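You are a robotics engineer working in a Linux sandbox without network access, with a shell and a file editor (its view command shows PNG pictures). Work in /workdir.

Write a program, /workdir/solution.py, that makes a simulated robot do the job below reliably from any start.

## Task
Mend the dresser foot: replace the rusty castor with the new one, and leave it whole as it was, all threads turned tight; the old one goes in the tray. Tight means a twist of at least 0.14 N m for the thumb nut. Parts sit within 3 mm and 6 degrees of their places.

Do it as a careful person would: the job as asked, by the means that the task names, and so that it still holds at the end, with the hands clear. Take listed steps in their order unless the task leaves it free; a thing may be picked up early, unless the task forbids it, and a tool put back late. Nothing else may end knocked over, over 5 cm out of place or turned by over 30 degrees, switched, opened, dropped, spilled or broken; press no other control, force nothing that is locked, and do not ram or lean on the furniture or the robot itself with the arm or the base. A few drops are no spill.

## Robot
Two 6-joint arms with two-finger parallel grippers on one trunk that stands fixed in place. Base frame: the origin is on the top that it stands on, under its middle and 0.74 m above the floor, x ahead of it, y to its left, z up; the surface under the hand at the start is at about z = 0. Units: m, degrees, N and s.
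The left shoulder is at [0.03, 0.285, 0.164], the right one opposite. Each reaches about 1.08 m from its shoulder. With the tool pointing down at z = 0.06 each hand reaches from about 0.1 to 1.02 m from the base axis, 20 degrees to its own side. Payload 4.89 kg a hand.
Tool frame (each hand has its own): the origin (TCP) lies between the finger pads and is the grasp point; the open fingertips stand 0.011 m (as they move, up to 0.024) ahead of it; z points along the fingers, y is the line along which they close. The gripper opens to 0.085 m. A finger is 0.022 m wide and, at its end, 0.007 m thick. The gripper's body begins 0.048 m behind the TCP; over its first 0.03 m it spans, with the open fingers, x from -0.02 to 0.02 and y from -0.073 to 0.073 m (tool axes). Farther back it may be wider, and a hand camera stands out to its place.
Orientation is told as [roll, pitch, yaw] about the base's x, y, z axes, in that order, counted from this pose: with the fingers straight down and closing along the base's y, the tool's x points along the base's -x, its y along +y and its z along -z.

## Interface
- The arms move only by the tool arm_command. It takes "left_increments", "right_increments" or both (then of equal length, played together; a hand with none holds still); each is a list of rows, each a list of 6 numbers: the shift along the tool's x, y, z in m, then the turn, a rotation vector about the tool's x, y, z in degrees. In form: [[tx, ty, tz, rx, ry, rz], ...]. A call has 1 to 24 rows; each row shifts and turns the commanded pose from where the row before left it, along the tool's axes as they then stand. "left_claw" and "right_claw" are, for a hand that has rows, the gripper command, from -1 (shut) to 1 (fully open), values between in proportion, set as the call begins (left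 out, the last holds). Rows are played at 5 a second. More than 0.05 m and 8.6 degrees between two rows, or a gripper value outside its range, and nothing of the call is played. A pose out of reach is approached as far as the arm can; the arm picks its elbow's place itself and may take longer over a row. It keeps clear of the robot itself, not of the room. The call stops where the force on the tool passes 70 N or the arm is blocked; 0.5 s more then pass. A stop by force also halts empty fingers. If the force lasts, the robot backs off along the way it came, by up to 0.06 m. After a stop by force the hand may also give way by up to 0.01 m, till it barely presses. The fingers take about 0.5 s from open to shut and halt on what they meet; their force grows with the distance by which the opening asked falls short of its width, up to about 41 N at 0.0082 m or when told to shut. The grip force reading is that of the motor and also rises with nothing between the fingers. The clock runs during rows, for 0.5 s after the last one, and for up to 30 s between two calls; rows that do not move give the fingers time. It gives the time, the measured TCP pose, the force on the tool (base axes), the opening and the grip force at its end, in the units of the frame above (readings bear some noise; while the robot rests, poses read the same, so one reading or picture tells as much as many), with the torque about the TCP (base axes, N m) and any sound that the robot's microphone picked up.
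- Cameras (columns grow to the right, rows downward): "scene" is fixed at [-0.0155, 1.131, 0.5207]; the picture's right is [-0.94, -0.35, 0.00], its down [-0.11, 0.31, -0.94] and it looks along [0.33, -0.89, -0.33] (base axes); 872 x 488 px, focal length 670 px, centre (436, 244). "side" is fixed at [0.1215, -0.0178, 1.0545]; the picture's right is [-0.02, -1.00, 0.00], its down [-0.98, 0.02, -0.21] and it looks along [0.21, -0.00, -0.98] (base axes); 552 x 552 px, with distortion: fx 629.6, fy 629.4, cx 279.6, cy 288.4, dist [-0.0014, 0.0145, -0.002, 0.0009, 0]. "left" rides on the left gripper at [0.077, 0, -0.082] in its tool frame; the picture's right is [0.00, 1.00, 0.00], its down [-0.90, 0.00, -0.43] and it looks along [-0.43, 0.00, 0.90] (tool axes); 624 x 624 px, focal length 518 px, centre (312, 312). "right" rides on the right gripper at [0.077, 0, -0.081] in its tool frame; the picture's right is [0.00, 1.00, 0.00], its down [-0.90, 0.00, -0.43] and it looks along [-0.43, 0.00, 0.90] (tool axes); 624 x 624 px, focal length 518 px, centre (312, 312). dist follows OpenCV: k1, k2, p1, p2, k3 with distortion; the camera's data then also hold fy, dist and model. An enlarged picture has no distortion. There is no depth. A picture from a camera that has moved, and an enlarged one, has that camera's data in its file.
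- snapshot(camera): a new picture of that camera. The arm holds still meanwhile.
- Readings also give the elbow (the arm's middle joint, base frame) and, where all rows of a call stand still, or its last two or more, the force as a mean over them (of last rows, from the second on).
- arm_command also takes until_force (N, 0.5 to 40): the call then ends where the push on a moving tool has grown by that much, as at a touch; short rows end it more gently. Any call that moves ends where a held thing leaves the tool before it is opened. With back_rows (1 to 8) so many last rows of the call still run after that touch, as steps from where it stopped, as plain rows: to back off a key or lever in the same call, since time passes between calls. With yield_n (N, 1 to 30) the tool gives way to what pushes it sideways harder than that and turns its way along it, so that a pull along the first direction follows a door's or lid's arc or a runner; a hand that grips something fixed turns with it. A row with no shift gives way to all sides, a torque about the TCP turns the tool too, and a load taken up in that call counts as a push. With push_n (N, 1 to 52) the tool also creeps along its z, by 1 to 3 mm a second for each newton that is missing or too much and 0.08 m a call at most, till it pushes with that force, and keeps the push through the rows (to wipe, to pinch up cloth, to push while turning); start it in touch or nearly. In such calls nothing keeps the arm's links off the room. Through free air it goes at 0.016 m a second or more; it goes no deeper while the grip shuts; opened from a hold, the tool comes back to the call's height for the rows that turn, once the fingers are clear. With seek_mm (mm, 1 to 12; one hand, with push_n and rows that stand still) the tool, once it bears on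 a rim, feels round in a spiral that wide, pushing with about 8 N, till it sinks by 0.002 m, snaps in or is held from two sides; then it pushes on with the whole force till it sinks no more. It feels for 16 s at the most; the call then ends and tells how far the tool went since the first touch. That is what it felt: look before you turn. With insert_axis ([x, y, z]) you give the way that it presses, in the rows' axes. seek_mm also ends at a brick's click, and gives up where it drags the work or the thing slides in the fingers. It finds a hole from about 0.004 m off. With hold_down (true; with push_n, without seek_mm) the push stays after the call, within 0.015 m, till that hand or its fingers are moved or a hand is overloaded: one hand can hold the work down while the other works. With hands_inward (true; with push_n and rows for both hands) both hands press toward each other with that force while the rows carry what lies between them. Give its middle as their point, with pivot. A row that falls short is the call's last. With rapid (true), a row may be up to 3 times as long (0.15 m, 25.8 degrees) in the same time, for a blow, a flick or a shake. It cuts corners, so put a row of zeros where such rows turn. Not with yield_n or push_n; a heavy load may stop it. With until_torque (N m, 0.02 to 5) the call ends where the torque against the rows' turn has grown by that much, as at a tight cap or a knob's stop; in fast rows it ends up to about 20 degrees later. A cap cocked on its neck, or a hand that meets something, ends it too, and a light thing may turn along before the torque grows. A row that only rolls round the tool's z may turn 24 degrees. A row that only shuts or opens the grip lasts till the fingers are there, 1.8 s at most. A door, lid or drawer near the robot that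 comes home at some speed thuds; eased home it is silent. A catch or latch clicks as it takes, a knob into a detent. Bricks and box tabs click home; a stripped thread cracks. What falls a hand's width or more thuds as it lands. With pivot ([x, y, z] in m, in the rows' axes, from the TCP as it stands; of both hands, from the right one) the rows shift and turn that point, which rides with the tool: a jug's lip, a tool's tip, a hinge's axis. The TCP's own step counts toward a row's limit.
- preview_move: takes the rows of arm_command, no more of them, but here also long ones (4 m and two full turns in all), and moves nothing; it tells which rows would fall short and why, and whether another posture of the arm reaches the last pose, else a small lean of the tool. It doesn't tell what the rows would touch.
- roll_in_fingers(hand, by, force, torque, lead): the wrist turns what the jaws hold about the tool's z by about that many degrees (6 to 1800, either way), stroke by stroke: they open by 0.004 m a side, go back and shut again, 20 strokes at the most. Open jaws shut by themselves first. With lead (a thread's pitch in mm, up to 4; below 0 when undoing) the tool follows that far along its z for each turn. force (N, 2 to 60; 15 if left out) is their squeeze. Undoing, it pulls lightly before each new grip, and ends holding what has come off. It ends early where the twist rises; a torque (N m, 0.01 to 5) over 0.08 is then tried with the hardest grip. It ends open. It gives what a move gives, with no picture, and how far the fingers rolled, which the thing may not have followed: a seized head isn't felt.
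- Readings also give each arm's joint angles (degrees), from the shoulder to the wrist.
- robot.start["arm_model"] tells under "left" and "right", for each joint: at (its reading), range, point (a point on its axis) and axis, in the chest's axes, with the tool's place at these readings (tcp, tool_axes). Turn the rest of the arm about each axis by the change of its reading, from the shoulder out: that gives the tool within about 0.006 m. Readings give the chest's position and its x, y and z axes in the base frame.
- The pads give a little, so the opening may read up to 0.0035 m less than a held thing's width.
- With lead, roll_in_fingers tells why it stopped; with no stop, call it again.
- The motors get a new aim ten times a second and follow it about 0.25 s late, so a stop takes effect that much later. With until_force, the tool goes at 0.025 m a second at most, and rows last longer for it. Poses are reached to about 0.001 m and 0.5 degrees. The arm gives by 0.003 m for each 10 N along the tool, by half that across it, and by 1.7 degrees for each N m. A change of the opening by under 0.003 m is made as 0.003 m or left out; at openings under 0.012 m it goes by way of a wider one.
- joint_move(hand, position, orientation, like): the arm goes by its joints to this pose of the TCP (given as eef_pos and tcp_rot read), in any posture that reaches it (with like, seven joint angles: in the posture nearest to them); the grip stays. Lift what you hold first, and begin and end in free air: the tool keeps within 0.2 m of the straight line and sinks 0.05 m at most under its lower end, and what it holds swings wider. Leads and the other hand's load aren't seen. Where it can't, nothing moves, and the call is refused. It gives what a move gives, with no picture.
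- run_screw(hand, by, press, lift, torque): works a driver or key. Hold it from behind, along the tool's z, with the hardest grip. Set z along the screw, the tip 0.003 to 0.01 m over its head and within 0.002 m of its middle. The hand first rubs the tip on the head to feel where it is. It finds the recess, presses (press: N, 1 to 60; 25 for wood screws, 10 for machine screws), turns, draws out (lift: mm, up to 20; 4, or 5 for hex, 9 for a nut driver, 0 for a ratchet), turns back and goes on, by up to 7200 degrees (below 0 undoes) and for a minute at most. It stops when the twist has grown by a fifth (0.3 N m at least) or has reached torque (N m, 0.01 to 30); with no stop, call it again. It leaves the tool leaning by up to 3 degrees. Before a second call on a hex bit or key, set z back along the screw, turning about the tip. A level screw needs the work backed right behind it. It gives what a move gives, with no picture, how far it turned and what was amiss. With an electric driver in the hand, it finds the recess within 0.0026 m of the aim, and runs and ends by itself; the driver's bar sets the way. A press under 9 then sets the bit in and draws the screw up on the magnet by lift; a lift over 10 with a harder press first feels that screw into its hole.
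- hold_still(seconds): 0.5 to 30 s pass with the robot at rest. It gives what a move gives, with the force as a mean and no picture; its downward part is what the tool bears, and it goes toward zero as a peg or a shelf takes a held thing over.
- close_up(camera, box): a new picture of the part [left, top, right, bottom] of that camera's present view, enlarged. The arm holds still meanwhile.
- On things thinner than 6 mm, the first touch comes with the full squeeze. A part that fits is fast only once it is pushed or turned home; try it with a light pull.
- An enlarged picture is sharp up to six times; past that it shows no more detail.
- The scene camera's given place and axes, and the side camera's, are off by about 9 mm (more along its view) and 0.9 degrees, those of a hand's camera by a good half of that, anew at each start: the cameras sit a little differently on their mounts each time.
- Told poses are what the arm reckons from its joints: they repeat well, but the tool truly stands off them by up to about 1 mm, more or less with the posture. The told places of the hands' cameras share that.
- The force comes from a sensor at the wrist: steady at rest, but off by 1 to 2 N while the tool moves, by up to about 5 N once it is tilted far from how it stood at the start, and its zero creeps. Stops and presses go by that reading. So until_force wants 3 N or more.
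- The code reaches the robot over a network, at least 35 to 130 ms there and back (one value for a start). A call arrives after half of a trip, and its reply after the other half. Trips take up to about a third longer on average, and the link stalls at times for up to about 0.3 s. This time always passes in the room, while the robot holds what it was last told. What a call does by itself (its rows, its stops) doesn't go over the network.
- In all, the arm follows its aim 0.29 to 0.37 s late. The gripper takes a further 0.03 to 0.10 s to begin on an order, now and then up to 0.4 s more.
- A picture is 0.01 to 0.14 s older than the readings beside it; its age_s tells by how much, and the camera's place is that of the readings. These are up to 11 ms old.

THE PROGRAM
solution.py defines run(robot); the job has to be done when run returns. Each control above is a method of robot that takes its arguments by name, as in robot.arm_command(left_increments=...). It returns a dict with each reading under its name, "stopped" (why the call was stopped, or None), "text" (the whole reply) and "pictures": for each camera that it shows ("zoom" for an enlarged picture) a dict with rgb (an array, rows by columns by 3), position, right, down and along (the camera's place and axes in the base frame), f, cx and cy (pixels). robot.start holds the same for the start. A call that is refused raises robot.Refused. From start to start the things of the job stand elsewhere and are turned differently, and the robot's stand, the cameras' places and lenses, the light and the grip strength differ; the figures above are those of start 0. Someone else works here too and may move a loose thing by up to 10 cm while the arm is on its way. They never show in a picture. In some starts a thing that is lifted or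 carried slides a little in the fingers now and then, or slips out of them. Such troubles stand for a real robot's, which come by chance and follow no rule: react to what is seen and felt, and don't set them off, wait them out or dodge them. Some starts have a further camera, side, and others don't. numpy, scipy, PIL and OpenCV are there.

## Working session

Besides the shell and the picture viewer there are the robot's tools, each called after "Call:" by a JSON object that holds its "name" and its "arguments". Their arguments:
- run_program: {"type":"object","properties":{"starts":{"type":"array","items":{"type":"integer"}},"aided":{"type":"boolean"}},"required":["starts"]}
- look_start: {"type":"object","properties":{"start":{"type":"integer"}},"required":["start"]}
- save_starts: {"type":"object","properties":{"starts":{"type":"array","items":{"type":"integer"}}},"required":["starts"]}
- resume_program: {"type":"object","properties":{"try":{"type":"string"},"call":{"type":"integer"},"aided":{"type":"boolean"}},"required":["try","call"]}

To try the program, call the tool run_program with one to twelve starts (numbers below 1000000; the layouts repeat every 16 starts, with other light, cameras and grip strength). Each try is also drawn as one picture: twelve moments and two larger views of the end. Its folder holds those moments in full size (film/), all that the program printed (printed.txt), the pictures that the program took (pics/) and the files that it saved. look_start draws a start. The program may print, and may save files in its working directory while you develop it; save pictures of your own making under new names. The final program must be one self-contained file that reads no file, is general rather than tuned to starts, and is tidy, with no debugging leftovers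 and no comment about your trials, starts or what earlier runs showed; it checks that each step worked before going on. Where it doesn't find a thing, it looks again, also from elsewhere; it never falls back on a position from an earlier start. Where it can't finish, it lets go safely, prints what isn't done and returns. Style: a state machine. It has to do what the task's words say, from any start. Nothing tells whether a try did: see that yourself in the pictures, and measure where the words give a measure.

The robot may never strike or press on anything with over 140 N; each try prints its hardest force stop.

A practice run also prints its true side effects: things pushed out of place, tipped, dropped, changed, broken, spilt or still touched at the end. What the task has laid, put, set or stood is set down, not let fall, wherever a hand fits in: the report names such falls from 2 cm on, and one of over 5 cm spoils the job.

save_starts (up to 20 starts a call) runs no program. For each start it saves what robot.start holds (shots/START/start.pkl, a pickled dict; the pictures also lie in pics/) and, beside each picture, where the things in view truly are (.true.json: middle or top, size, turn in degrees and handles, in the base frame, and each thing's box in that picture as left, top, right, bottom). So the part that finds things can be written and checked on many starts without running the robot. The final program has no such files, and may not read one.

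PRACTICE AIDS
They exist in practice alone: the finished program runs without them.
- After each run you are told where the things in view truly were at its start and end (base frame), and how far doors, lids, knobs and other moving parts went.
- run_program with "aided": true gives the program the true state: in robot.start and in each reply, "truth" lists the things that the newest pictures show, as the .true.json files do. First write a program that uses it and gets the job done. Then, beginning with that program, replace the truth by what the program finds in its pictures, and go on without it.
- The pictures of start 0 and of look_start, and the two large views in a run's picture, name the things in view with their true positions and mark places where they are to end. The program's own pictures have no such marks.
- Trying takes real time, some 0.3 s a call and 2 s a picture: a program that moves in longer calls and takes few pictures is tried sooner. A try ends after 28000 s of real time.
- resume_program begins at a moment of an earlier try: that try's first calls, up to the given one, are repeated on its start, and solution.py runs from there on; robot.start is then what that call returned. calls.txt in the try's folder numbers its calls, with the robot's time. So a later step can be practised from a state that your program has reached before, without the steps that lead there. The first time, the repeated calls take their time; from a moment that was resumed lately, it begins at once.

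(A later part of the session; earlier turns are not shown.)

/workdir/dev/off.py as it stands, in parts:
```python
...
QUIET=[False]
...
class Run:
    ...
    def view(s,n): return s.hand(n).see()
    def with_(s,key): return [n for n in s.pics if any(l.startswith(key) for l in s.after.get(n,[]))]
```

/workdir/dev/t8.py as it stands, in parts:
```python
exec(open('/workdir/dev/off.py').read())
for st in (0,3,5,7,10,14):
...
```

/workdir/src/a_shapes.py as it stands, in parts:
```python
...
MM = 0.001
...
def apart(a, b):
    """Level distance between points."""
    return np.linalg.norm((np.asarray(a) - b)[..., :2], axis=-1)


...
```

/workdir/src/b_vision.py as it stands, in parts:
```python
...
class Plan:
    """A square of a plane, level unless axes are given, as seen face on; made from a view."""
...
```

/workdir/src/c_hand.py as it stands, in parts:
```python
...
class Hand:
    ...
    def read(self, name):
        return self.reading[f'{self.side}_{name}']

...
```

```bash
cd /workdir && cat > /tmp/t5.py <<'E'
exec(open('/workdir/dev/off.py').read())
import pickle
QUIET[0]=True
cases=[]
for d in sorted(glob.glob('/workdir/runs/018_start*')):
    r=Run(d.split('/')[-1]); last=None
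    for n in r.with_('FALLEN'):
        l=[x for x in r.after[n] if x.startswith('FALLEN')][0]; m=np.array(re.findall(r'-?\d+\.?\d*',l),float)[1:4]
        t=min((t for t in r.truth[n] if t[0]=='nut'),key=lambda t:apart(t[1],m))
        if last is not None and apart(last[0],m)<0.003 and abs(last[1]-t[3])<3: continue
        last=m,t[3]; cases.append((d.split('/')[-1],n,m,t))
pickle.dump(cases,open('/tmp/cases.pkl','wb')); print(len(cases))
ims=[]
for d,n,m,t in cases:
    if t[3] in (0,90,180): continue
    v=Run(d).view(n); p=Plan(v,m,0.022,0.22*MM); im=np.exp(p.shades)-8; im=np.clip(im*220/np.percentile(im,99.5),0,255).astype(np.uint8)[:200,:200,::-1].copy()
    cv2.putText(im,f'{d[9:]}#{n} t{t[3]}',(2,14),0,0.5,(255,255,255),1); ims.append(im)
while len(ims)%6: ims.append(ims[0]*0)
cv2.imwrite('/tmp/m1.png',np.vstack([np.hstack(ims[i:i+6]) for i in range(0,len(ims),6)]))
E
python3 /tmp/t5.py; for a in "2 360 368" "5 282 290" "12 305 313" "4 421 432"; do set -- $a; python3 dev/dg.py runs/018_start$1/log.txt $2 $3 -c | grep -v "STATE\|FALLEN" | cut -c1-200; done
```

```text
82
#361 t577.3 L2r claw: 1.0 0.3432 -0.0423 0.2049 0.1 25.9 -0.4 F -0.3 0.6 0.8 T -0.04 -0.07 0.03 g 0.0853 0.1 
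  ROOMIEST [0.3032 -0.0485 0.0795] [18. -15. 12.] -0.1
  ROOMIEST [0.3322 -0.0877 0.0697] [-120. 62. 0.] 2.0
#365 t580.5 L10r claw: -0.153 0.3034 -0.0483 0.1551 11.8 -14.9 17.8 F 0.2 -0.7 1.8 T 0.03 0.09 -0.02 g 0.036 0.0 
#366 t581.8 L3r  0.3033 -0.0475 0.1116 12.1 -15.0 18.3 F -0.5 0.7 7.7 T 0.13 0.03 -0.02 g 0.0363 1.9 
#367 t582.7 L1r  0.3028 -0.0496 0.1105 12.4 -15.3 17.6 F -0.8 -0.6 10.5 T 0.22 -0.07 -0.07 g 0.0363 2.1 
#368 t583.5 L1r  0.3026 -0.0496 0.1095 12.1 -14.9 18.2 F -1.8 -2.2 9.9 T 0.08 0.08 -0.03 g 0.0363 1.1 
#283 t475.7 L2r claw: 1.0 0.3649 -0.0156 0.2042 -0.1 25.8 -0.1 F 0.0 -0.3 0.0 T 0.05 0.0 -0.02 g 0.0851 0.1 
  ROOMIEST [0.3317 -0.0117 0.0801] [-58. 0. -12.] 0.4
  ROOMIEST [0.3427 -0.0581 0.0697] [-120. 62. 0.] 2.0
#289 t479.6 L13r claw: -0.153 0.332 -0.0118 0.155 -12.0 -0.1 -57.9 F -0.4 0.0 0.0 T 0.0 -0.05 0.01 g 0.0365 0.0 
#290 t480.9 L3r  0.3315 -0.012 0.1101 -12.0 -0.1 -57.9 F 0.2 -0.6 0.0 T 0.09 0.04 0.0 g 0.0365 0.2 
#306 t543.7 L3r claw: 1.0 0.4704 -0.0406 0.2043 -0.1 25.7 0.0 F -0.5 0.4 0.7 T -0.05 -0.11 0.04 g 0.0849 0.2 
  ROOMIEST [0.4345 -0.0426 0.0795] [0. -15. 12.] -0.8
  ROOMIEST [0.3018 -0.1036 0.0697] [-105. 62. 0.] 0.8
#310 t547.0 L8r claw: -0.153 0.4349 -0.0421 0.1557 11.8 -15.1 0.0 F -0.2 -0.8 2.0 T 0.04 0.04 0.03 g 0.0357 0.1 
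#311 t548.4 L3r  0.4348 -0.0423 0.1091 12.0 -15.0 -0.1 F -0.4 0.0 1.9 T -0.1 -0.03 -0.01 g 0.0357 0.0 
#312 t550.4 L6r until_force: 4.0 0.4351 -0.0428 0.0877 11.9 -15.0 -0.1 F -0.5 -0.9 1.8 T 0.0 0.04 0.03 g 0.0357 0.2 row 6 : FORCE
@312 TROUBLE right_nut something is in the way
#313 t551.6 L2r  0.4342 -0.0427 0.1553 12.3 -14.9 -0.2 F -0.3 -0.6 0.9 T 0.05 -0.03 0.03 g 0.0357 0.1 
#422 t710.3 L2r claw: 1.0 0.3965 0.1391 0.2051 0.1 25.7 -0.2 F -2.1 0.6 1.5 T -0.08 -0.35 -0.01 g 0.0851 0.1 
  ROOMIEST [0.3611 0.1441 0.0795] [-140. -15. 12.] -10.3
  ROOMIEST [0.3431 0.0153 0.0697] [-105. 62. 0.] 0.8
#426 t716.3 L24r claw: -0.153 0.3644 0.1434 0.1592 11.1 -11.5 -129.2 F 0.0 -1.5 -1.1 T 0.19 0.01 0.03 g 0.0365 0.0 
#427 t717.5 L2r claw: -0.153 0.3616 0.1436 0.1552 12.0 -15.0 -139.7 F -0.4 -1.6 -1.1 T 0.19 -0.03 0.02 g 0.0365 0.0 
#428 t718.8 L3r  0.3637 0.1466 0.1166 13.0 -15.0 -139.9 F 0.5 7.9 17.6 T -0.31 -0.26 0.24 g 0.0369 1.4 
@428 TROUBLE right_nut a place is out of reach
#429 t719.8 L1r  0.3622 0.1437 0.148 11.9 -15.0 -140.0 F -0.4 -1.9 -1.8 T 0.19 -0.02 0.0 g 0.0365 0.2 
@429 TROUBLE let_go a place is out of reach
#430 t720.7 L1r  0.3617 0.1437 0.1552 11.8 -15.0 -140.1 F -0.1 -1.5 -1.6 T 0.16 0.01 -0.01 g 0.0365 0.1 
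#432 t726.4 L24r claw: 1.0 0.4116 0.1125 0.2171 0.9 22.1 -10.7 F -1.8 1.0 1.5 T -0.15 -0.31 -0.03 g 0.0851 0.0 
```

View /tmp/m1.png

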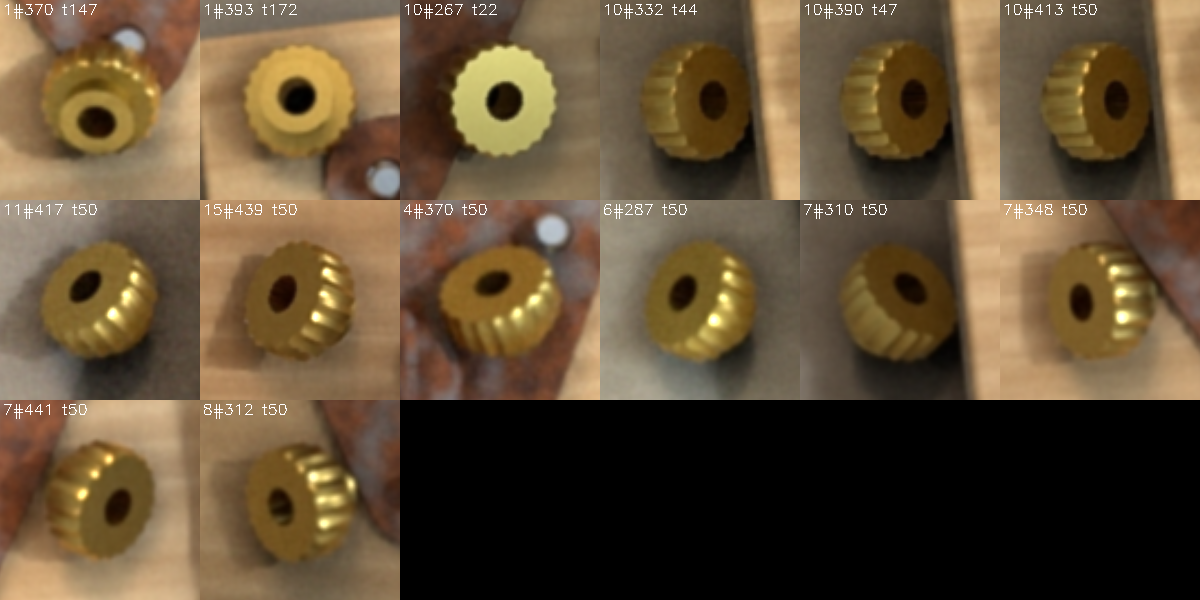

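```bash
cd /workdir && wc -l src/*.py && cat src/a_shapes.py
```

```text
  122 src/a_shapes.py
  335 src/b_vision.py
  218 src/c_hand.py
  745 src/d_job.py
 1420 total
"""Mend the dresser foot: swap its rusty castor for the new one.

The right arm folds out of the way and the left arm does the work, guided by
its own camera. Lengths are in metres and angles in degrees, in the base frame.
"""
import itertools
from collections import Counter
from dataclasses import dataclass

import cv2
import numpy as np
from scipy.fft import fft2, ifft2, next_fast_len
from scipy.optimize import least_squares
from scipy.spatial.transform import Rotation

MM = 0.001
UP = np.array([0., 0., 1.])

# The parts.
NUT_R, NUT_H, BORE_R, PITCH = 0.012, 0.015, 0.0041, 0.00125
KNURL_H, COLLAR_R = 0.009, 0.0075       # a nut is a knurled disc with a collar under it
STUD_TIP_R, BOLT_R = 0.0031, 0.056
PLATE_T, CORNER_R, HOLE_R = 0.003, 0.014, 0.0042
WHEEL_R, WHEEL_W, TRAIL, AXLE_H = 0.022, 0.0175, 0.010, 0.041
WOOD_AHEAD, WOOD_BEHIND, WOOD_SIDE, RIM_W = 0.095, 0.065, 0.090, 0.018
TRAY_HALF = 0.092

# Heights above the table.
BOARD_Z, TRAY_FLOOR_Z, TRAY_RIM_Z = 0.009, 0.013, 0.037
WOOD_Z, STUD_Z, RIM_Z = 0.049, 0.062, 0.071
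SEATED_Z = WOOD_Z + PLATE_T + NUT_H     # top of a nut that is home
STARTED_Z = 0.075                       # top of a nut at the start of its thread


# ---------------------------------------------------------------- geometry

def heading(angle):
    """Level unit vector(s) at this angle from the x axis."""
    angle = np.radians(angle)
    return np.stack([np.cos(angle), np.sin(angle), 0 * angle], -1)


def bearing(vector):
    return np.degrees(np.arctan2(vector[1], vector[0]))


def wrap(angle, period=360.):
    return (angle + period / 2) % period - period / 2


def turn(rotation_vector):
    return Rotation.from_rotvec(rotation_vector, degrees=True).as_matrix()


def turn_vector(matrix):
    return Rotation.from_matrix(matrix).as_rotvec(degrees=True)


def tilt_of(axes):
    return np.degrees(np.arccos(min(axes[2, 2], 1.)))


def upright(axes):
    """The axes, turned the shortest way so that their z points up."""
    return turn(np.degrees(np.cross(axes[:, 2], UP)) / np.sinc(tilt_of(axes) / 180)) @ axes


def at_height(point, z):
    return np.array([point[0], point[1], z])


def apart(a, b):
    """Level distance between points."""
    return np.linalg.norm((np.asarray(a) - b)[..., :2], axis=-1)


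def corners(centre, angle):
    """The three studs of the foot, or the three holes of a plate."""
    return centre + BOLT_R * heading(angle + np.array([0., 120., 240.]))


def fit_corners(points, angle):
    """The centre and the angle of the bolt triangle from some of its corners, given by number."""
    seen, model = np.array(list(points.values())), corners(0., angle)[list(points)]
    a, b = (p[:, 0] + 1j * p[:, 1] for p in (seen - seen.mean(0), model - model.mean(0)))
    angle += np.degrees(np.angle((a * b.conj()).sum()))
    return (seen - corners(0., angle)[list(points)]).mean(0), angle


def ring(radius, sense=1, centre=0.):
    """Points of a circular edge, and directions from the face across the edge."""
    rays = heading(np.arange(0, 360, 5.))
    return centre + radius * rays, sense * rays


def rounded(vertices, radius):
    """The same for a polygon (counter-clockwise) grown by a radius."""
    points, normals = [], []
    for a, b, c in zip(vertices, np.roll(vertices, -1, 0), np.roll(vertices, -2, 0)):
        along = np.arange(0, 1, MM / np.linalg.norm(b - a))
        bend = np.arange(0, (bearing(c - b) - bearing(b - a)) % 360, np.degrees(MM / radius))
        points += [a + t * (b - a) for t in along] + [b] * len(bend)
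        normals += [bearing(b - a) - 90 + t for t in [*0 * along, *bend]]
    normals = heading(np.array(normals))
    return np.array(points) + radius * normals, normals


# Outlines of flat faces: each is a list of edges about the face's own origin.
NUT = [ring(NUT_R), ring(BORE_R, -1)]
COLLAR = [ring(COLLAR_R)]
STUD = [ring(STUD_TIP_R)]
PLATE = [rounded(corners(0., 0.), CORNER_R)] + [ring(HOLE_R, -1, c) for c in corners(0., 0.)]
WOOD = [rounded(np.array([[WOOD_AHEAD, WOOD_SIDE, 0], [-WOOD_BEHIND, WOOD_SIDE, 0],
                          [-WOOD_BEHIND, -WOOD_SIDE, 0], [WOOD_AHEAD, -WOOD_SIDE, 0]]), 0.1 * MM)]


def wheel_points(base, fork):
    """Points on the tread of a castor; the x of the fork's axes is the way that it trails."""
    spokes = heading(np.arange(0, 360, 10.))[:, [0, 2, 1]]
    rims = [[TRAIL, side * (WHEEL_W / 2 - 1.5 * MM + bevel), AXLE_H] + (WHEEL_R - bevel) * spokes
            for side in (-1, 1) for bevel in (0, 1.5 * MM)]
    return base + np.vstack(rims) @ fork.T
```

```bash
cd /workdir && cat src/b_vision.py
```

```text
# ------------------------------------------------------------------ vision

class View:
    """A picture of the hand camera; mount corrects the camera's told pose."""

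    def __init__(self, picture, mount, blinds=()):
        self.picture = picture
        told = np.column_stack([picture[name] for name in ('right', 'down', 'along')])
        self.axes = told @ turn(mount[3:])
        self.position = picture['position'] + told @ mount[:3]
        self.focal = picture['f']
        self.middle = np.array([picture['cx'], picture['cy']]) - 0.5
        self.clear = np.ones(picture['rgb'].shape[:2], np.uint8)
        self.blurred = {}
        for body in blinds:
            self.hide(body)

    def pixels(self, points):
        local = (points - self.position) @ self.axes
        flat = self.focal * local[..., :2] / np.maximum(local[..., 2:], MM)
        return (flat + self.middle).astype(np.float32)

    def on_level(self, pixel, z):
        ray = self.axes @ np.append((pixel - self.middle) / self.focal, 1.)
        return self.position + ray * (z - self.position[2]) / ray[2]

    def pixel_size(self, point):
        return np.linalg.norm(point - self.position) / self.focal

    def hide(self, body):
        """Leave out of account what the hull of these points covers."""
        cv2.fillConvexPoly(self.clear, cv2.convexHull(self.pixels(body).astype(np.int32)), 0)

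    def sees(self, grid):
        return cv2.remap(self.clear, self.pixels(grid), None, cv2.INTER_NEAREST) > 0

    def shades(self, blur=0.7):
        """The logarithm of the colours, in which edges look alike in any light."""
        blur = round(max(blur, 0.7), 1)
        if blur not in self.blurred:
            rgb = self.picture['rgb'].astype(np.float32)
            self.blurred[blur] = np.log(cv2.GaussianBlur(rgb, (0, 0), blur) + 8)
        return self.blurred[blur]

    def sample(self, image, grid):
        return cv2.remap(image, self.pixels(grid), None, cv2.INTER_LINEAR,
                         borderMode=cv2.BORDER_REPLICATE)


def edge_field(shades, faint):
    """Per pixel, the doubled direction of the gradient, weighted 0 to 1 by its strength."""
    first, second = np.gradient(shades, axis=(0, 1))
    aa, bb, ab = (first * first).sum(-1), (second * second).sum(-1), (first * second).sum(-1)
    field = np.dstack([aa - bb, 2 * ab]) / (aa + bb + faint ** 2)[..., None]
    return field.astype(np.float32)


class Plan:
    """A square of a plane, level unless axes are given, as seen face on; made from a view."""

    def __init__(self, view, centre, half, step, axes=np.eye(3)):
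        ticks = np.arange(-half, half + step / 2, step)
        x, y = np.meshgrid(ticks, ticks, indexing='ij')
        self.points = centre + np.stack([x, y, 0 * x], -1) @ axes.T
        self.step = step
        self.seen = view.sees(self.points)
        self.shades = view.sample(view.shades(0.6 * step / view.pixel_size(centre)), self.points)
        edges = edge_field(self.shades, 0.06) @ np.array([1, 1j], np.complex64) * self.seen
        self.spectrum = fft2(edges, [next_fast_len(len(ticks))] * 2)

    def match(self, outline, angle=0.):
        """For each place, how well the edges follow the outline laid there (up to 1)."""
        points, normals = (np.vstack(part) @ turn(angle * UP).T for part in zip(*outline))
        cells = np.round(points[:, :2] / self.step).astype(int)
        kernel = np.zeros_like(self.spectrum)
        np.add.at(kernel, tuple(-cells.T), (normals @ [1, -1j, 0]) ** 2 / len(cells))
        return ifft2(self.spectrum * fft2(kernel)).real[:len(self.seen), :len(self.seen)]

    def best_match(self, outline, angles, allowed=True):
        """The score, place and angle at which an outline fits best."""
        found = []
        for angle in angles:
            score = self.match(outline, angle) * allowed
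            cell = np.unravel_index(score.argmax(), score.shape)
            found.append((float(score[cell]), self.points[cell], float(angle)))
        return max(found, key=lambda match: match[0])

    def ring_mean(self, image, inner, outer):
        half = int(outer / self.step)
        radius = np.hypot(*np.mgrid[-half:half + 1, -half:half + 1]) * self.step
        kernel = ((radius >= inner) & (radius <= outer)).astype(np.float32)
        return cv2.filter2D(image, -1, kernel / kernel.sum())

    def peaks(self, score, least):
        """The places where a score has a peak, with the scores, best first."""
        size = 2 * int(8 * MM / self.step) + 1
        tops = (score >= cv2.dilate(score, np.ones((size, size)))) & (score > least)
        return sorted(zip(self.points[tops], score[tops]), key=lambda peak: -peak[1])[:12]

    def nuts(self, least):
        red, green, blue = np.moveaxis(self.shades, -1, 0)
        brass = (green - blue) - 1.5 * (red - green)
        brighter = self.ring_mean(brass, 6 * MM, 10 * MM) - self.ring_mean(brass, 15 * MM, 20 * MM)
        score = 0.5 * self.match(NUT[:1]) + 0.3 * self.match(NUT[1:]) + np.clip(brighter, -0.1, 0.3)
        return self.peaks(score, least)

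    def yellowness(self):
        return self.shades @ np.float32([-0.8, 1.8, -1.]) * self.seen

    def brass(self):
        """The places of nut-sized patches of yellow, with their scores, best first."""
        yellow = self.yellowness()
        yellow = np.maximum(yellow - np.median(yellow[self.seen]), 0.)
        return self.peaks(self.ring_mean(yellow, 0, 9 * MM) - self.ring_mean(yellow, 17 * MM, 22 * MM), 0.17)

    def studs(self, least):
        steel = self.shades[..., 2] - self.shades[..., 0]
        bluer = self.ring_mean(steel, 0, 2.5 * MM) - self.ring_mean(steel, 5 * MM, 8 * MM)
        return self.peaks(0.7 * self.match(STUD) + np.clip(bluer, -0.1, 0.3), least)


def first_edges(view, points, normals, reach):
    """How far along each normal the first clear edge lies (NaN where there is none)."""
    ticks = np.arange(-reach - 1.5 * MM, reach, 0.1 * MM)
    grid = points[:, None] + ticks[:, None] * normals[:, None]
    slope = np.linalg.norm(np.gradient(view.sample(view.shades(), grid), axis=1), axis=-1)
    slope = cv2.GaussianBlur(slope, (7, 1), 1.2)
    near = ticks > -reach
    seen = view.sees(grid)[:, near].all(1)
    grain = np.median(slope[seen][:, ~near]) if seen.any() else 0.
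    slope = slope[:, near]
    least = np.maximum(0.35 * slope.max(1, keepdims=True), 3 * grain + 0.001)
    inner = slope[:, 1:-1]
    edge = (inner >= slope[:, :-2]) & (inner > slope[:, 2:]) & (inner > least)
    return np.where(edge.any(1) & seen, ticks[near][edge.argmax(1) + 1], np.nan), seen


def edge_misses(view, points, normals, centre, axes, reach):
    """How far (mm) the edges in a view lie from a flat outline, and how its pose changes that."""
    arms, across = points @ axes.T, normals @ axes.T
    offsets, seen = first_edges(view, centre + arms, across, reach * MM)
    rays = centre + arms - view.position
    levers = across - np.outer((across * rays).sum(1) / (rays @ axes[:, 2]), axes[:, 2])
    return offsets / MM, np.hstack([levers, np.cross(arms, levers)]), seen


def fit_outline(views, outline, centre, axes=np.eye(3), shift=(3, 3, 0), twist=(0, 0, 0), reach=1.5):
    """Refine the pose of a flat face from its edges in one or more views.

    shift (mm) and twist (degrees) tell how far the pose may be off along and about the base
    axes, and reach (mm) how far from the outline its edges are sought. Returns the centre, the
    axes, and the share of the outline's visible part that lies on an edge.
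    """
    points, normals = (np.vstack(part) for part in zip(*outline))
    parts = np.repeat(np.eye(len(outline)), [len(edge[0]) for edge in outline], 0)
    spread = np.r_[np.multiply(shift, MM), np.radians(twist), [0.5 * MM] * len(outline)]
    moved = np.zeros(len(spread))
    for span in (reach, reach, (reach + 1) / 2, 1.):
        offsets, levers, seen = map(np.concatenate, zip(
            *(edge_misses(view, points, normals, centre, axes, span) for view in views)))
        found = np.isfinite(offsets)
        if found.sum() < 20:
            return centre, axes, 0.
        rows = (np.hstack([levers, np.vstack([parts] * len(views))]) * spread)[found] / MM
        offsets, weights = offsets[found], np.ones(found.sum())
        for scale in (1., 0.6, 0.4, 0.3, 0.3, 0.3):
            weighted = rows.T * weights ** 2
            step = np.linalg.solve(weighted @ rows + 0.5 * np.eye(len(spread)),
                                   weighted @ offsets - 0.5 * moved)
            misses = offsets - rows @ step
            weights = 1 / (1 + (misses / scale) ** 2)
        moved[:6] += step[:6]
        centre = centre + (step * spread)[:3]
        axes = turn(np.degrees((step * spread)[3:6])) @ axes
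    return centre, axes, (abs(misses) < 0.45).sum() / max(seen.sum(), len(seen) / 2)


def find_nut(view, guess, within):
    """The top of an upright nut near the guess and at its height, or None."""
    for top, score in Plan(view, guess, within + 20 * MM, 0.6 * MM).nuts(0.45):
        if apart(top, guess) < within:
            top, _, quality = fit_outline([view], NUT, top)
            if score > 0.7 or quality > 0.55:
                return top
    return None


def find_fallen_nut(view, guess):
    """The knurl's middle and the axis (to the top face) of a nut seen from above, or None.

    A nut that lies flat is given as upright, whichever face is up.
    """
    plan = Plan(view, guess, 35 * MM, 0.5 * MM)
    yellow = plan.yellowness()
    votes = np.clip((yellow - np.percentile(yellow, 96) + 0.17) / 0.08, -1, 1)
    offsets = (plan.points - guess)[40:-40, 40:-40]
    shapes = [(UP, (apart(offsets, 0.) > BORE_R) & (apart(offsets, 0.) < NUT_R))]
    for axis in heading(np.arange(0, 360, 5.)):
        depth, aside = KNURL_H / 2 - offsets @ axis, abs(offsets @ np.cross(UP, axis))
        shapes.append((axis, (depth > 0) & (depth < NUT_H) & (aside < np.where(depth < KNURL_H, NUT_R, COLLAR_R))))
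    poses = []
    for axis, shape in shapes:
        score = cv2.filter2D(votes, -1, shape.astype(np.float32)) * (apart(plan.points, guess) < 10 * MM)
        cell = np.unravel_index(score.argmax(), score.shape)
        poses.append((score[cell], score[cell] / shape.sum(), plan.points[cell], axis))
    _, share, middle, axis = max(poses, key=lambda pose: pose[0])
    log('FALLEN', round(share, 2), middle, axis.round(2), round(poses[0][0]), round(max(p[0] for p in poses[1:])))  # dev
    return (middle, axis) if share > 0.6 else None


def shows_collar(view, top):
    """Whether the flat-lying nut with this top is upside down."""
    plan = Plan(view, top, 16 * MM, 0.4 * MM)
    bore = plan.match(NUT[1:]) * (apart(plan.points, top) < 6 * MM)
    log('COLLAR', round(float(plan.match(COLLAR).flat[bore.argmax()]), 2), round(float(bore.max()), 2))  # dev
    return bore.max() > 0.3 and plan.match(COLLAR).flat[bore.argmax()] > 0.11


def find_stud(view, guess, within):
    """The tip of a stud near the guess, or None."""
    for tip, _ in Plan(view, guess, within + 10 * MM, 0.4 * MM).studs(0.3):
        if apart(tip, guess) < within:
            tip, _, quality = fit_outline([view], STUD, tip, reach=1.)
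            if quality > 0.6:
                return tip
    return None


def find_plate(view, guess, axes, within, turns=(0.,), outline=PLATE):
    """The centre and the axes of a castor plate's top that lies about as guessed, or None."""
    plan = Plan(view, guess, within + 0.08, max(0.8 * MM, 2 * view.pixel_size(guess)), axes)
    score, centre, angle = plan.best_match(outline, turns, apart(plan.points, guess) < within)
    centre, found, quality = fit_outline([view], outline, centre, axes @ turn(angle * UP), (3, 3, 3), (3, 3, 3))
    log('PLATE', round(score, 2), round(quality, 2), centre - guess, turn_vector(found @ axes.T))  # dev
    return (centre, found) if score > 0.55 or (score > 0.25 and quality > 0.48) else None


def find_loose_plate(views, guess, avoid):
    """The same for a plate that lies anywhere near, level or askew, from views of two sides."""
    tilts = [turn(tilt * heading(way)) for tilt in (0, 12, 24, 36)
             for way in np.linspace(0, 360, max(tilt // 2, 1), endpoint=False)]
    seeds = []
    for axes, z in itertools.product(tilts, np.arange(-0.04, 0.13, 0.028)):
        plan = Plan(views[0], at_height(guess, z), 0.24, 3 * MM, axes)
        heights = plan.points[..., 2]
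        allowed = (heights > BOARD_Z + tilt_of(axes) * 0.5 * MM) & (heights < 0.09)
        if avoid is not None:
            allowed &= apart(plan.points, avoid) > 0.06
        if allowed.any():
            score, centre, angle = plan.best_match(PLATE, range(0, 120, 5), allowed)
            seeds.append((score, centre, axes @ turn(angle * UP)))
    poses = []
    for _, centre, axes in sorted(seeds, key=lambda seed: -seed[0])[:30]:
        for some, reach in ((views[:1], 4.), (views, 5.), (views, 2.)):
            centre, axes, _ = fit_outline(some, PLATE, centre, axes, (8, 8, 12), (8, 8, 4), reach)
        scores = [Plan(view, centre, 0.075, 1.5 * MM, axes).match(PLATE)[50, 50] for view in views]
        poses.append((np.mean(scores), centre, axes))
    score, centre, axes = max(poses, key=lambda pose: pose[0])
    log('LOOSE', round(score, 2), centre, turn_vector(axes), round(tilt_of(axes), 1))  # dev
    return (centre, axes) if score > 0.4 else None


def find_wood(view, guess, angle):
    """The centre and the angle of the foot from the outline of its wood, or None."""
    plan = Plan(view, guess, 0.26, 1.5 * MM)
    score, centre, angle = plan.best_match(WOOD, angle + np.arange(-45, 46, 1.5))
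    centre, axes, _ = fit_outline([view], WOOD, centre, turn(angle * UP), twist=(0, 0, 2), reach=2.)
    log('WOOD', round(score, 2), centre - guess, round(bearing(axes[:, 0]), 1))  # dev
    return (centre, bearing(axes[:, 0])) if score > 0.5 else None


def find_fork(view, base, axes):
    """The axes of the fork of a castor whose plate has this pose, from its wheel's outline."""
    blur = max(0.5 * MM / view.pixel_size(base + AXLE_H * UP), 1.)
    field = edge_field(view.shades(blur), 0.08 / blur)

    def score(angle):
        hull = cv2.convexHull(view.pixels(wheel_points(base, axes @ turn(angle * UP))))[:, 0]
        hull = np.vstack([hull, hull[:1]])
        run = np.r_[0, np.cumsum(np.linalg.norm(np.diff(hull, axis=0), axis=1))]
        marks = np.linspace(0, run[-1], 120, endpoint=False)
        rim = np.column_stack([np.interp(marks, run, hull[:, k]) for k in (0, 1)])
        doubled = 2 * np.arctan2(*(np.roll(rim, -1, 0) - np.roll(rim, 1, 0)).T[::-1])
        edges = cv2.remap(field, rim[None].astype(np.float32), None, cv2.INTER_LINEAR)[0]
        return float(np.mean(edges[:, 0] * np.cos(doubled) - edges[:, 1] * np.sin(doubled)))

    angle = max(np.arange(-180, 180, 1.5), key=score)
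    log('FORK', wrap(angle - 180), round(score(angle), 2))  # dev
    return axes @ turn(angle * UP)


def find_tray(view, guess):
    """The middle of the square that best covers what is red, and the share of it seen so."""
    plan = Plan(view, at_height(guess, TRAY_RIM_Z), 0.3, 3 * MM)
    red, green, blue = np.moveaxis(plan.shades, -1, 0)
    votes = np.where((red - green) - 1.5 * abs(green - blue) > 0.25, 1., -1.) * plan.seen
    offsets = (plan.points - at_height(guess, TRAY_RIM_Z))[55:-55, 55:-55]
    scores = []
    for angle in range(0, 90, 5):
        square = abs(offsets @ turn(angle * UP)).max(-1) < TRAY_HALF
        scores.append(cv2.filter2D(votes, -1, square / square.sum(), borderType=cv2.BORDER_CONSTANT))
    score = np.max(scores, 0)
    return at_height(plan.points[score > score.max() - 0.01].mean(0), TRAY_FLOOR_Z), score.max()


def find_seated_nuts(view, guess):
    """The centre and the angle of the foot from the triangle of its three nuts, or None."""
    peaks = Plan(view, at_height(guess, SEATED_Z), 0.25, MM).nuts(0.5)
    for trio in itertools.combinations([top for top, _ in peaks], 3):
        tops = np.array(trio)
        if abs(apart(tops, np.roll(tops, 1, 0)) - BOLT_R * 3 ** 0.5).max() < 5 * MM:
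            centre = tops.mean(0)
            wood = Plan(view, at_height(centre, WOOD_Z), 0.16, 1.5 * MM)
            near = apart(wood.points, centre) < 15 * MM
            spokes = [bearing(top - centre) for top in tops]
            return centre, wood.best_match(WOOD, spokes, near)[2]
    return None


def calibrate(sights, centre, angle):
    """The camera's mount and the foot's pose from sights of the three seated nuts.

    A sight is a picture, the number of a nut and its pixel. Also returns the largest miss.
    """
    def misses(x):
        tops = corners(np.append(x[6:8], SEATED_Z), x[8])
        seen = [(View(picture, x[:6]).on_level(pixel, SEATED_Z) - tops[k])[:2] / (0.2 * MM)
                for picture, k, pixel in sights]
        return np.concatenate(seen + [x[:3] / (5 * MM), x[3:6] / 0.6])

    fit = least_squares(misses, np.r_[np.zeros(6), centre[:2], angle], loss='soft_l1',
                        x_scale=[MM] * 3 + [0.1] * 3 + [MM, MM, 0.1])
    return fit.x[:6], np.append(fit.x[6:8], WOOD_Z), fit.x[8], abs(fit.fun[:-6]).max() * 0.2 * MM
```

```bash
cd /workdir && cat src/c_hand.py
```

```text
# -------------------------------------------------------------------- hand

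DOWN = np.diag([-1., 1., -1.])          # the tool's axes with the fingers straight down
STILL = [0.] * 6
FULLY_OPEN, SHUT, THINNEST = 0.085, 0.012, 0.020
CAMERA_AT, CAMERA_ALONG = np.array([0.077, 0., -0.082]), np.array([-0.432, 0., 0.902])
LOOK_LEAN = 25.6                        # at this lean the camera looks straight down
TRAVEL_Z = 0.155                        # from here up the fingers pass over all on the board
YAWS = np.arange(-186., 107., 2.)       # what the left wrist reaches all over the board

# A finger and its linkage in mm: back from the tip, out from the pad, and half the width.
FINGER_HULL = np.array([[0, 7, 11], [6, 14, 11], [50, 32, 14.5], [97, 50, 15]]) * MM
FINGER_PIECES = np.array([[[0, 7, 11], [40, 7, 11]], [[6, 14, 7], [42, 14, 7]],
                          [[42, 28, 14], [100, 52, 20]]]) * MM


class Trouble(Exception):
    """A step did not work."""


def attitude(yaw, lean=0., tip=0.):
    """Tool axes that lean about the closing line and tip across it; the camera is opposite yaw."""
    return Rotation.from_euler('ZYX', [yaw, lean, tip], degrees=True).as_matrix() @ DOWN


def angles_of(axes, near):
    """The yaw, lean and tip of tool axes, the yaw being taken near the given one."""
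    yaw, lean, tip = Rotation.from_matrix(axes @ DOWN).as_euler('ZYX', degrees=True)
    return np.array([near + wrap(yaw - near), lean, tip])


def tip_reach(gap):
    """How far the fingertips stand ahead of the tool point."""
    return np.sqrt(0.0575 ** 2 - (gap / 2 - 0.0057) ** 2) - 0.0329


def room(obstacles, place, axes, gap):
    """The least distance from the fingers and the camera to any of the obstacle points."""
    x, y, z = ((obstacles - place) @ axes).T
    back = tip_reach(gap) - z
    out, half = (np.interp(back, FINGER_HULL[:, 0], FINGER_HULL[:, k]) for k in (1, 2))
    fingers = np.max([abs(y) - gap / 2 - out, abs(x) - half, -back], 0)
    camera = np.max([abs(x - 0.06) - 0.045, abs(y) - 0.03, z + 0.06], 0)
    return min(fingers.min(), camera.min())


class Hand:
    """One arm. It keeps track of the commanded pose, since all rows are relative to that."""

    def __init__(self, robot, side, reading):
        self.robot, self.side, self.reading = robot, side, reading
        self.aim, self.aim_axes = self.place, self.axes
        self.angles = angles_of(self.axes, 0.)
        self.mount = np.zeros(6)
        self.squeezing = False

    def read(self, name):
        return self.reading[f'{self.side}_{name}']

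    @property
    def place(self):
        return np.array(self.read('eef_pos'))

    @property
    def axes(self):
        return attitude(*self.read('tcp_rot')[::-1])

    @property
    def yaw(self):
        return self.angles[0]

    @property
    def gap(self):
        return self.read('finger_gap')

    @property
    def holding(self):
        return self.squeezing and self.gap > THINNEST

    @property
    def upthrust(self):
        """The upward force on the tool; a load or a pull makes it less."""
        return self.reading.get(f'{self.side}_mean force', self.read('ft_force'))[2]

    @property
    def twist(self):
        """The torque against a clockwise turn."""
        return self.read('torque')[2]

    def increments(self, rows):
        return {f'{self.side}_increments': np.array(rows, float).tolist()}

    def play(self, rows, gap=None, trust=0., **options):
        """Play rows and tell whether a force or torque given in the options ended them."""
        claw = {}
        if gap is not None:
            claw[f'{self.side}_claw'], self.squeezing = 2 * gap / FULLY_OPEN - 1, gap == SHUT
        stopped = None
        while rows and not stopped:
            batch, rows = rows[:24], rows[24:]
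            self.reading = self.robot.arm_command(**self.increments(batch), **claw, **options)
            stopped = self.reading['stopped']
            self.track(batch, 1. if stopped else 0. if rows else trust)
        if self.squeezing and not self.holding:
            raise Trouble('there is nothing between the fingers')
        if stopped and 'asked' not in stopped:
            raise Trouble(stopped)
        return bool(stopped)

    def track(self, rows, trust):
        """Follow the commanded pose; trust (0 to 1) is how far the measured one corrects it."""
        for row in rows:
            self.aim = self.aim + self.aim_axes @ row[:3]
            self.aim_axes = self.aim_axes @ turn(row[3:])
        if np.linalg.norm(self.place - self.aim) > 6 * MM:
            trust = 1.
        self.aim = self.aim + trust * (self.place - self.aim)
        self.aim_axes = self.aim_axes @ turn(trust * turn_vector(self.aim_axes.T @ self.axes))
        joints = self.read('joint angles')
        rough = (joints[-1] - joints[0]) * (1 if self.side == 'left' else -1)
        self.angles = angles_of(self.aim_axes, rough)
        self.angles[1:] = self.angles[1:].round()

    def rows_through(self, stops, step=0.045, swing=7.5):
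        """The rows that lead in straight lines through stops, each a place and angles."""
        rows, axes = [], self.aim_axes
        for (a, angles_a), (b, angles_b) in itertools.pairwise([(self.aim, self.angles), *stops]):
            change = np.subtract(angles_b, angles_a)
            count = int(max(np.linalg.norm(b - a) / step, abs(change).sum() / swing)) + 1
            for done in np.arange(1, count + 1) / count:
                following = attitude(*(angles_a + done * change))
                rows.append([*((b - a) @ axes / count), *turn_vector(axes.T @ following)])
                axes = following
        return rows

    def reaches(self, stops):
        preview = self.robot.preview_move(**self.increments(self.rows_through(stops, 0.1, 60.)))
        return 'fall short' not in preview['text']

    def move(self, place, angles=None, gap=None, step=0.045, trust=0.4):
        stop = np.asarray(place), self.angles if angles is None else angles
        self.play(self.rows_through([stop], step), gap, trust)
        if np.linalg.norm(self.place - place) > 6 * MM:
            raise Trouble('a place is out of reach')

    def settle(self, place, angles):
        """Move, and make up for what the joints fall short by."""
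        for _ in range(3):
            self.move(place, angles, step=0.02, trust=0.8)
            if apart(self.place, place) < 0.4 * MM:
                break

    def rise(self, z):
        if self.aim[2] < z - MM:
            self.move(at_height(self.aim, z))

    def shift_rows(self, height, step):
        """Rows that go straight up by this height."""
        count = int(abs(height) / step) + 1
        return [[*(height / count * UP @ self.aim_axes), 0., 0., 0.]] * count

    def feel_to(self, z, force=5.):
        """Go straight up or down to this height, where nothing should be in the way."""
        height = z - self.aim[2]
        if abs(height) > MM and self.play(self.shift_rows(height, 5 * MM), until_force=force):
            raise Trouble('something is in the way')

    def feel_along(self, place, force, angles=None):
        """Go slowly to a place, and tell whether the way was free."""
        rows = self.rows_through([(place, self.angles if angles is None else angles)], 5 * MM)
        return not self.play(rows, trust=0.4, until_force=force)

    def touch_down(self, z, beyond, above):
        """Sink to a touch that is due at height z, give or take what is allowed."""
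        for _ in range(2):
            slow = min(self.aim[2] - z, 5 * MM)
            rows = self.shift_rows(z + slow - self.aim[2], 5 * MM)
            if not self.play(rows + self.shift_rows(-slow - beyond, 1.5 * MM), until_force=4.):
                raise Trouble('there is nothing underneath')
            log('TOUCH', round((self.place[2] - z) * 1e3, 1))  # dev
            if self.place[2] < z + 4 * MM:
                break
        if self.place[2] > z + above:
            raise Trouble('the load does not come all the way down')

    def grip(self, gap):
        self.play([STILL] * 3, gap)

    def roll_rows(self, angle, pitch=0., most=23.9):
        """Rows that roll counter-clockwise by angle and follow a thread of this pitch."""
        count = int(abs(angle) / most) + 1
        return [[0., 0., -pitch * angle / 360 / count, 0., 0., -angle / count]] * count

    def see(self):
        """A view with the fingers left out of account."""
        picture = self.robot.snapshot(camera=self.side)['pictures'][self.side]
        fingers = [np.array([[x * half, side * (self.gap / 2 + y * out), tip_reach(self.gap) - back]
                             for back, out, half in piece for x in (-1, 1) for y in (0, 1)])
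                   for piece in FINGER_PIECES for side in (-1, 1)]
        return View(picture, self.mount, [self.place + body @ self.axes.T for body in fingers])

    def look(self, target, distance, yaw, lean):
        """A view of the target from this far off, or None if the arm does not get there."""
        self.rise(TRAVEL_Z)
        angles = yaw, lean, 0.
        place = target - attitude(*angles) @ (CAMERA_AT + distance * CAMERA_ALONG)
        if not self.reaches([(place, angles)]):
            return None
        self.move(place, angles, FULLY_OPEN)
        return self.see()

    def views(self, target, distance):
        """Views of the target: from straight above, then from farther off and other sides."""
        for farther, yaw in ((0., 0.), (0., 45.), (0.12, 0.), (0.06, -45.), (0.12, 80.)):
            view = self.look(target, distance + farther, yaw, LOOK_LEAN)
            if view is not None:
                yield view
```

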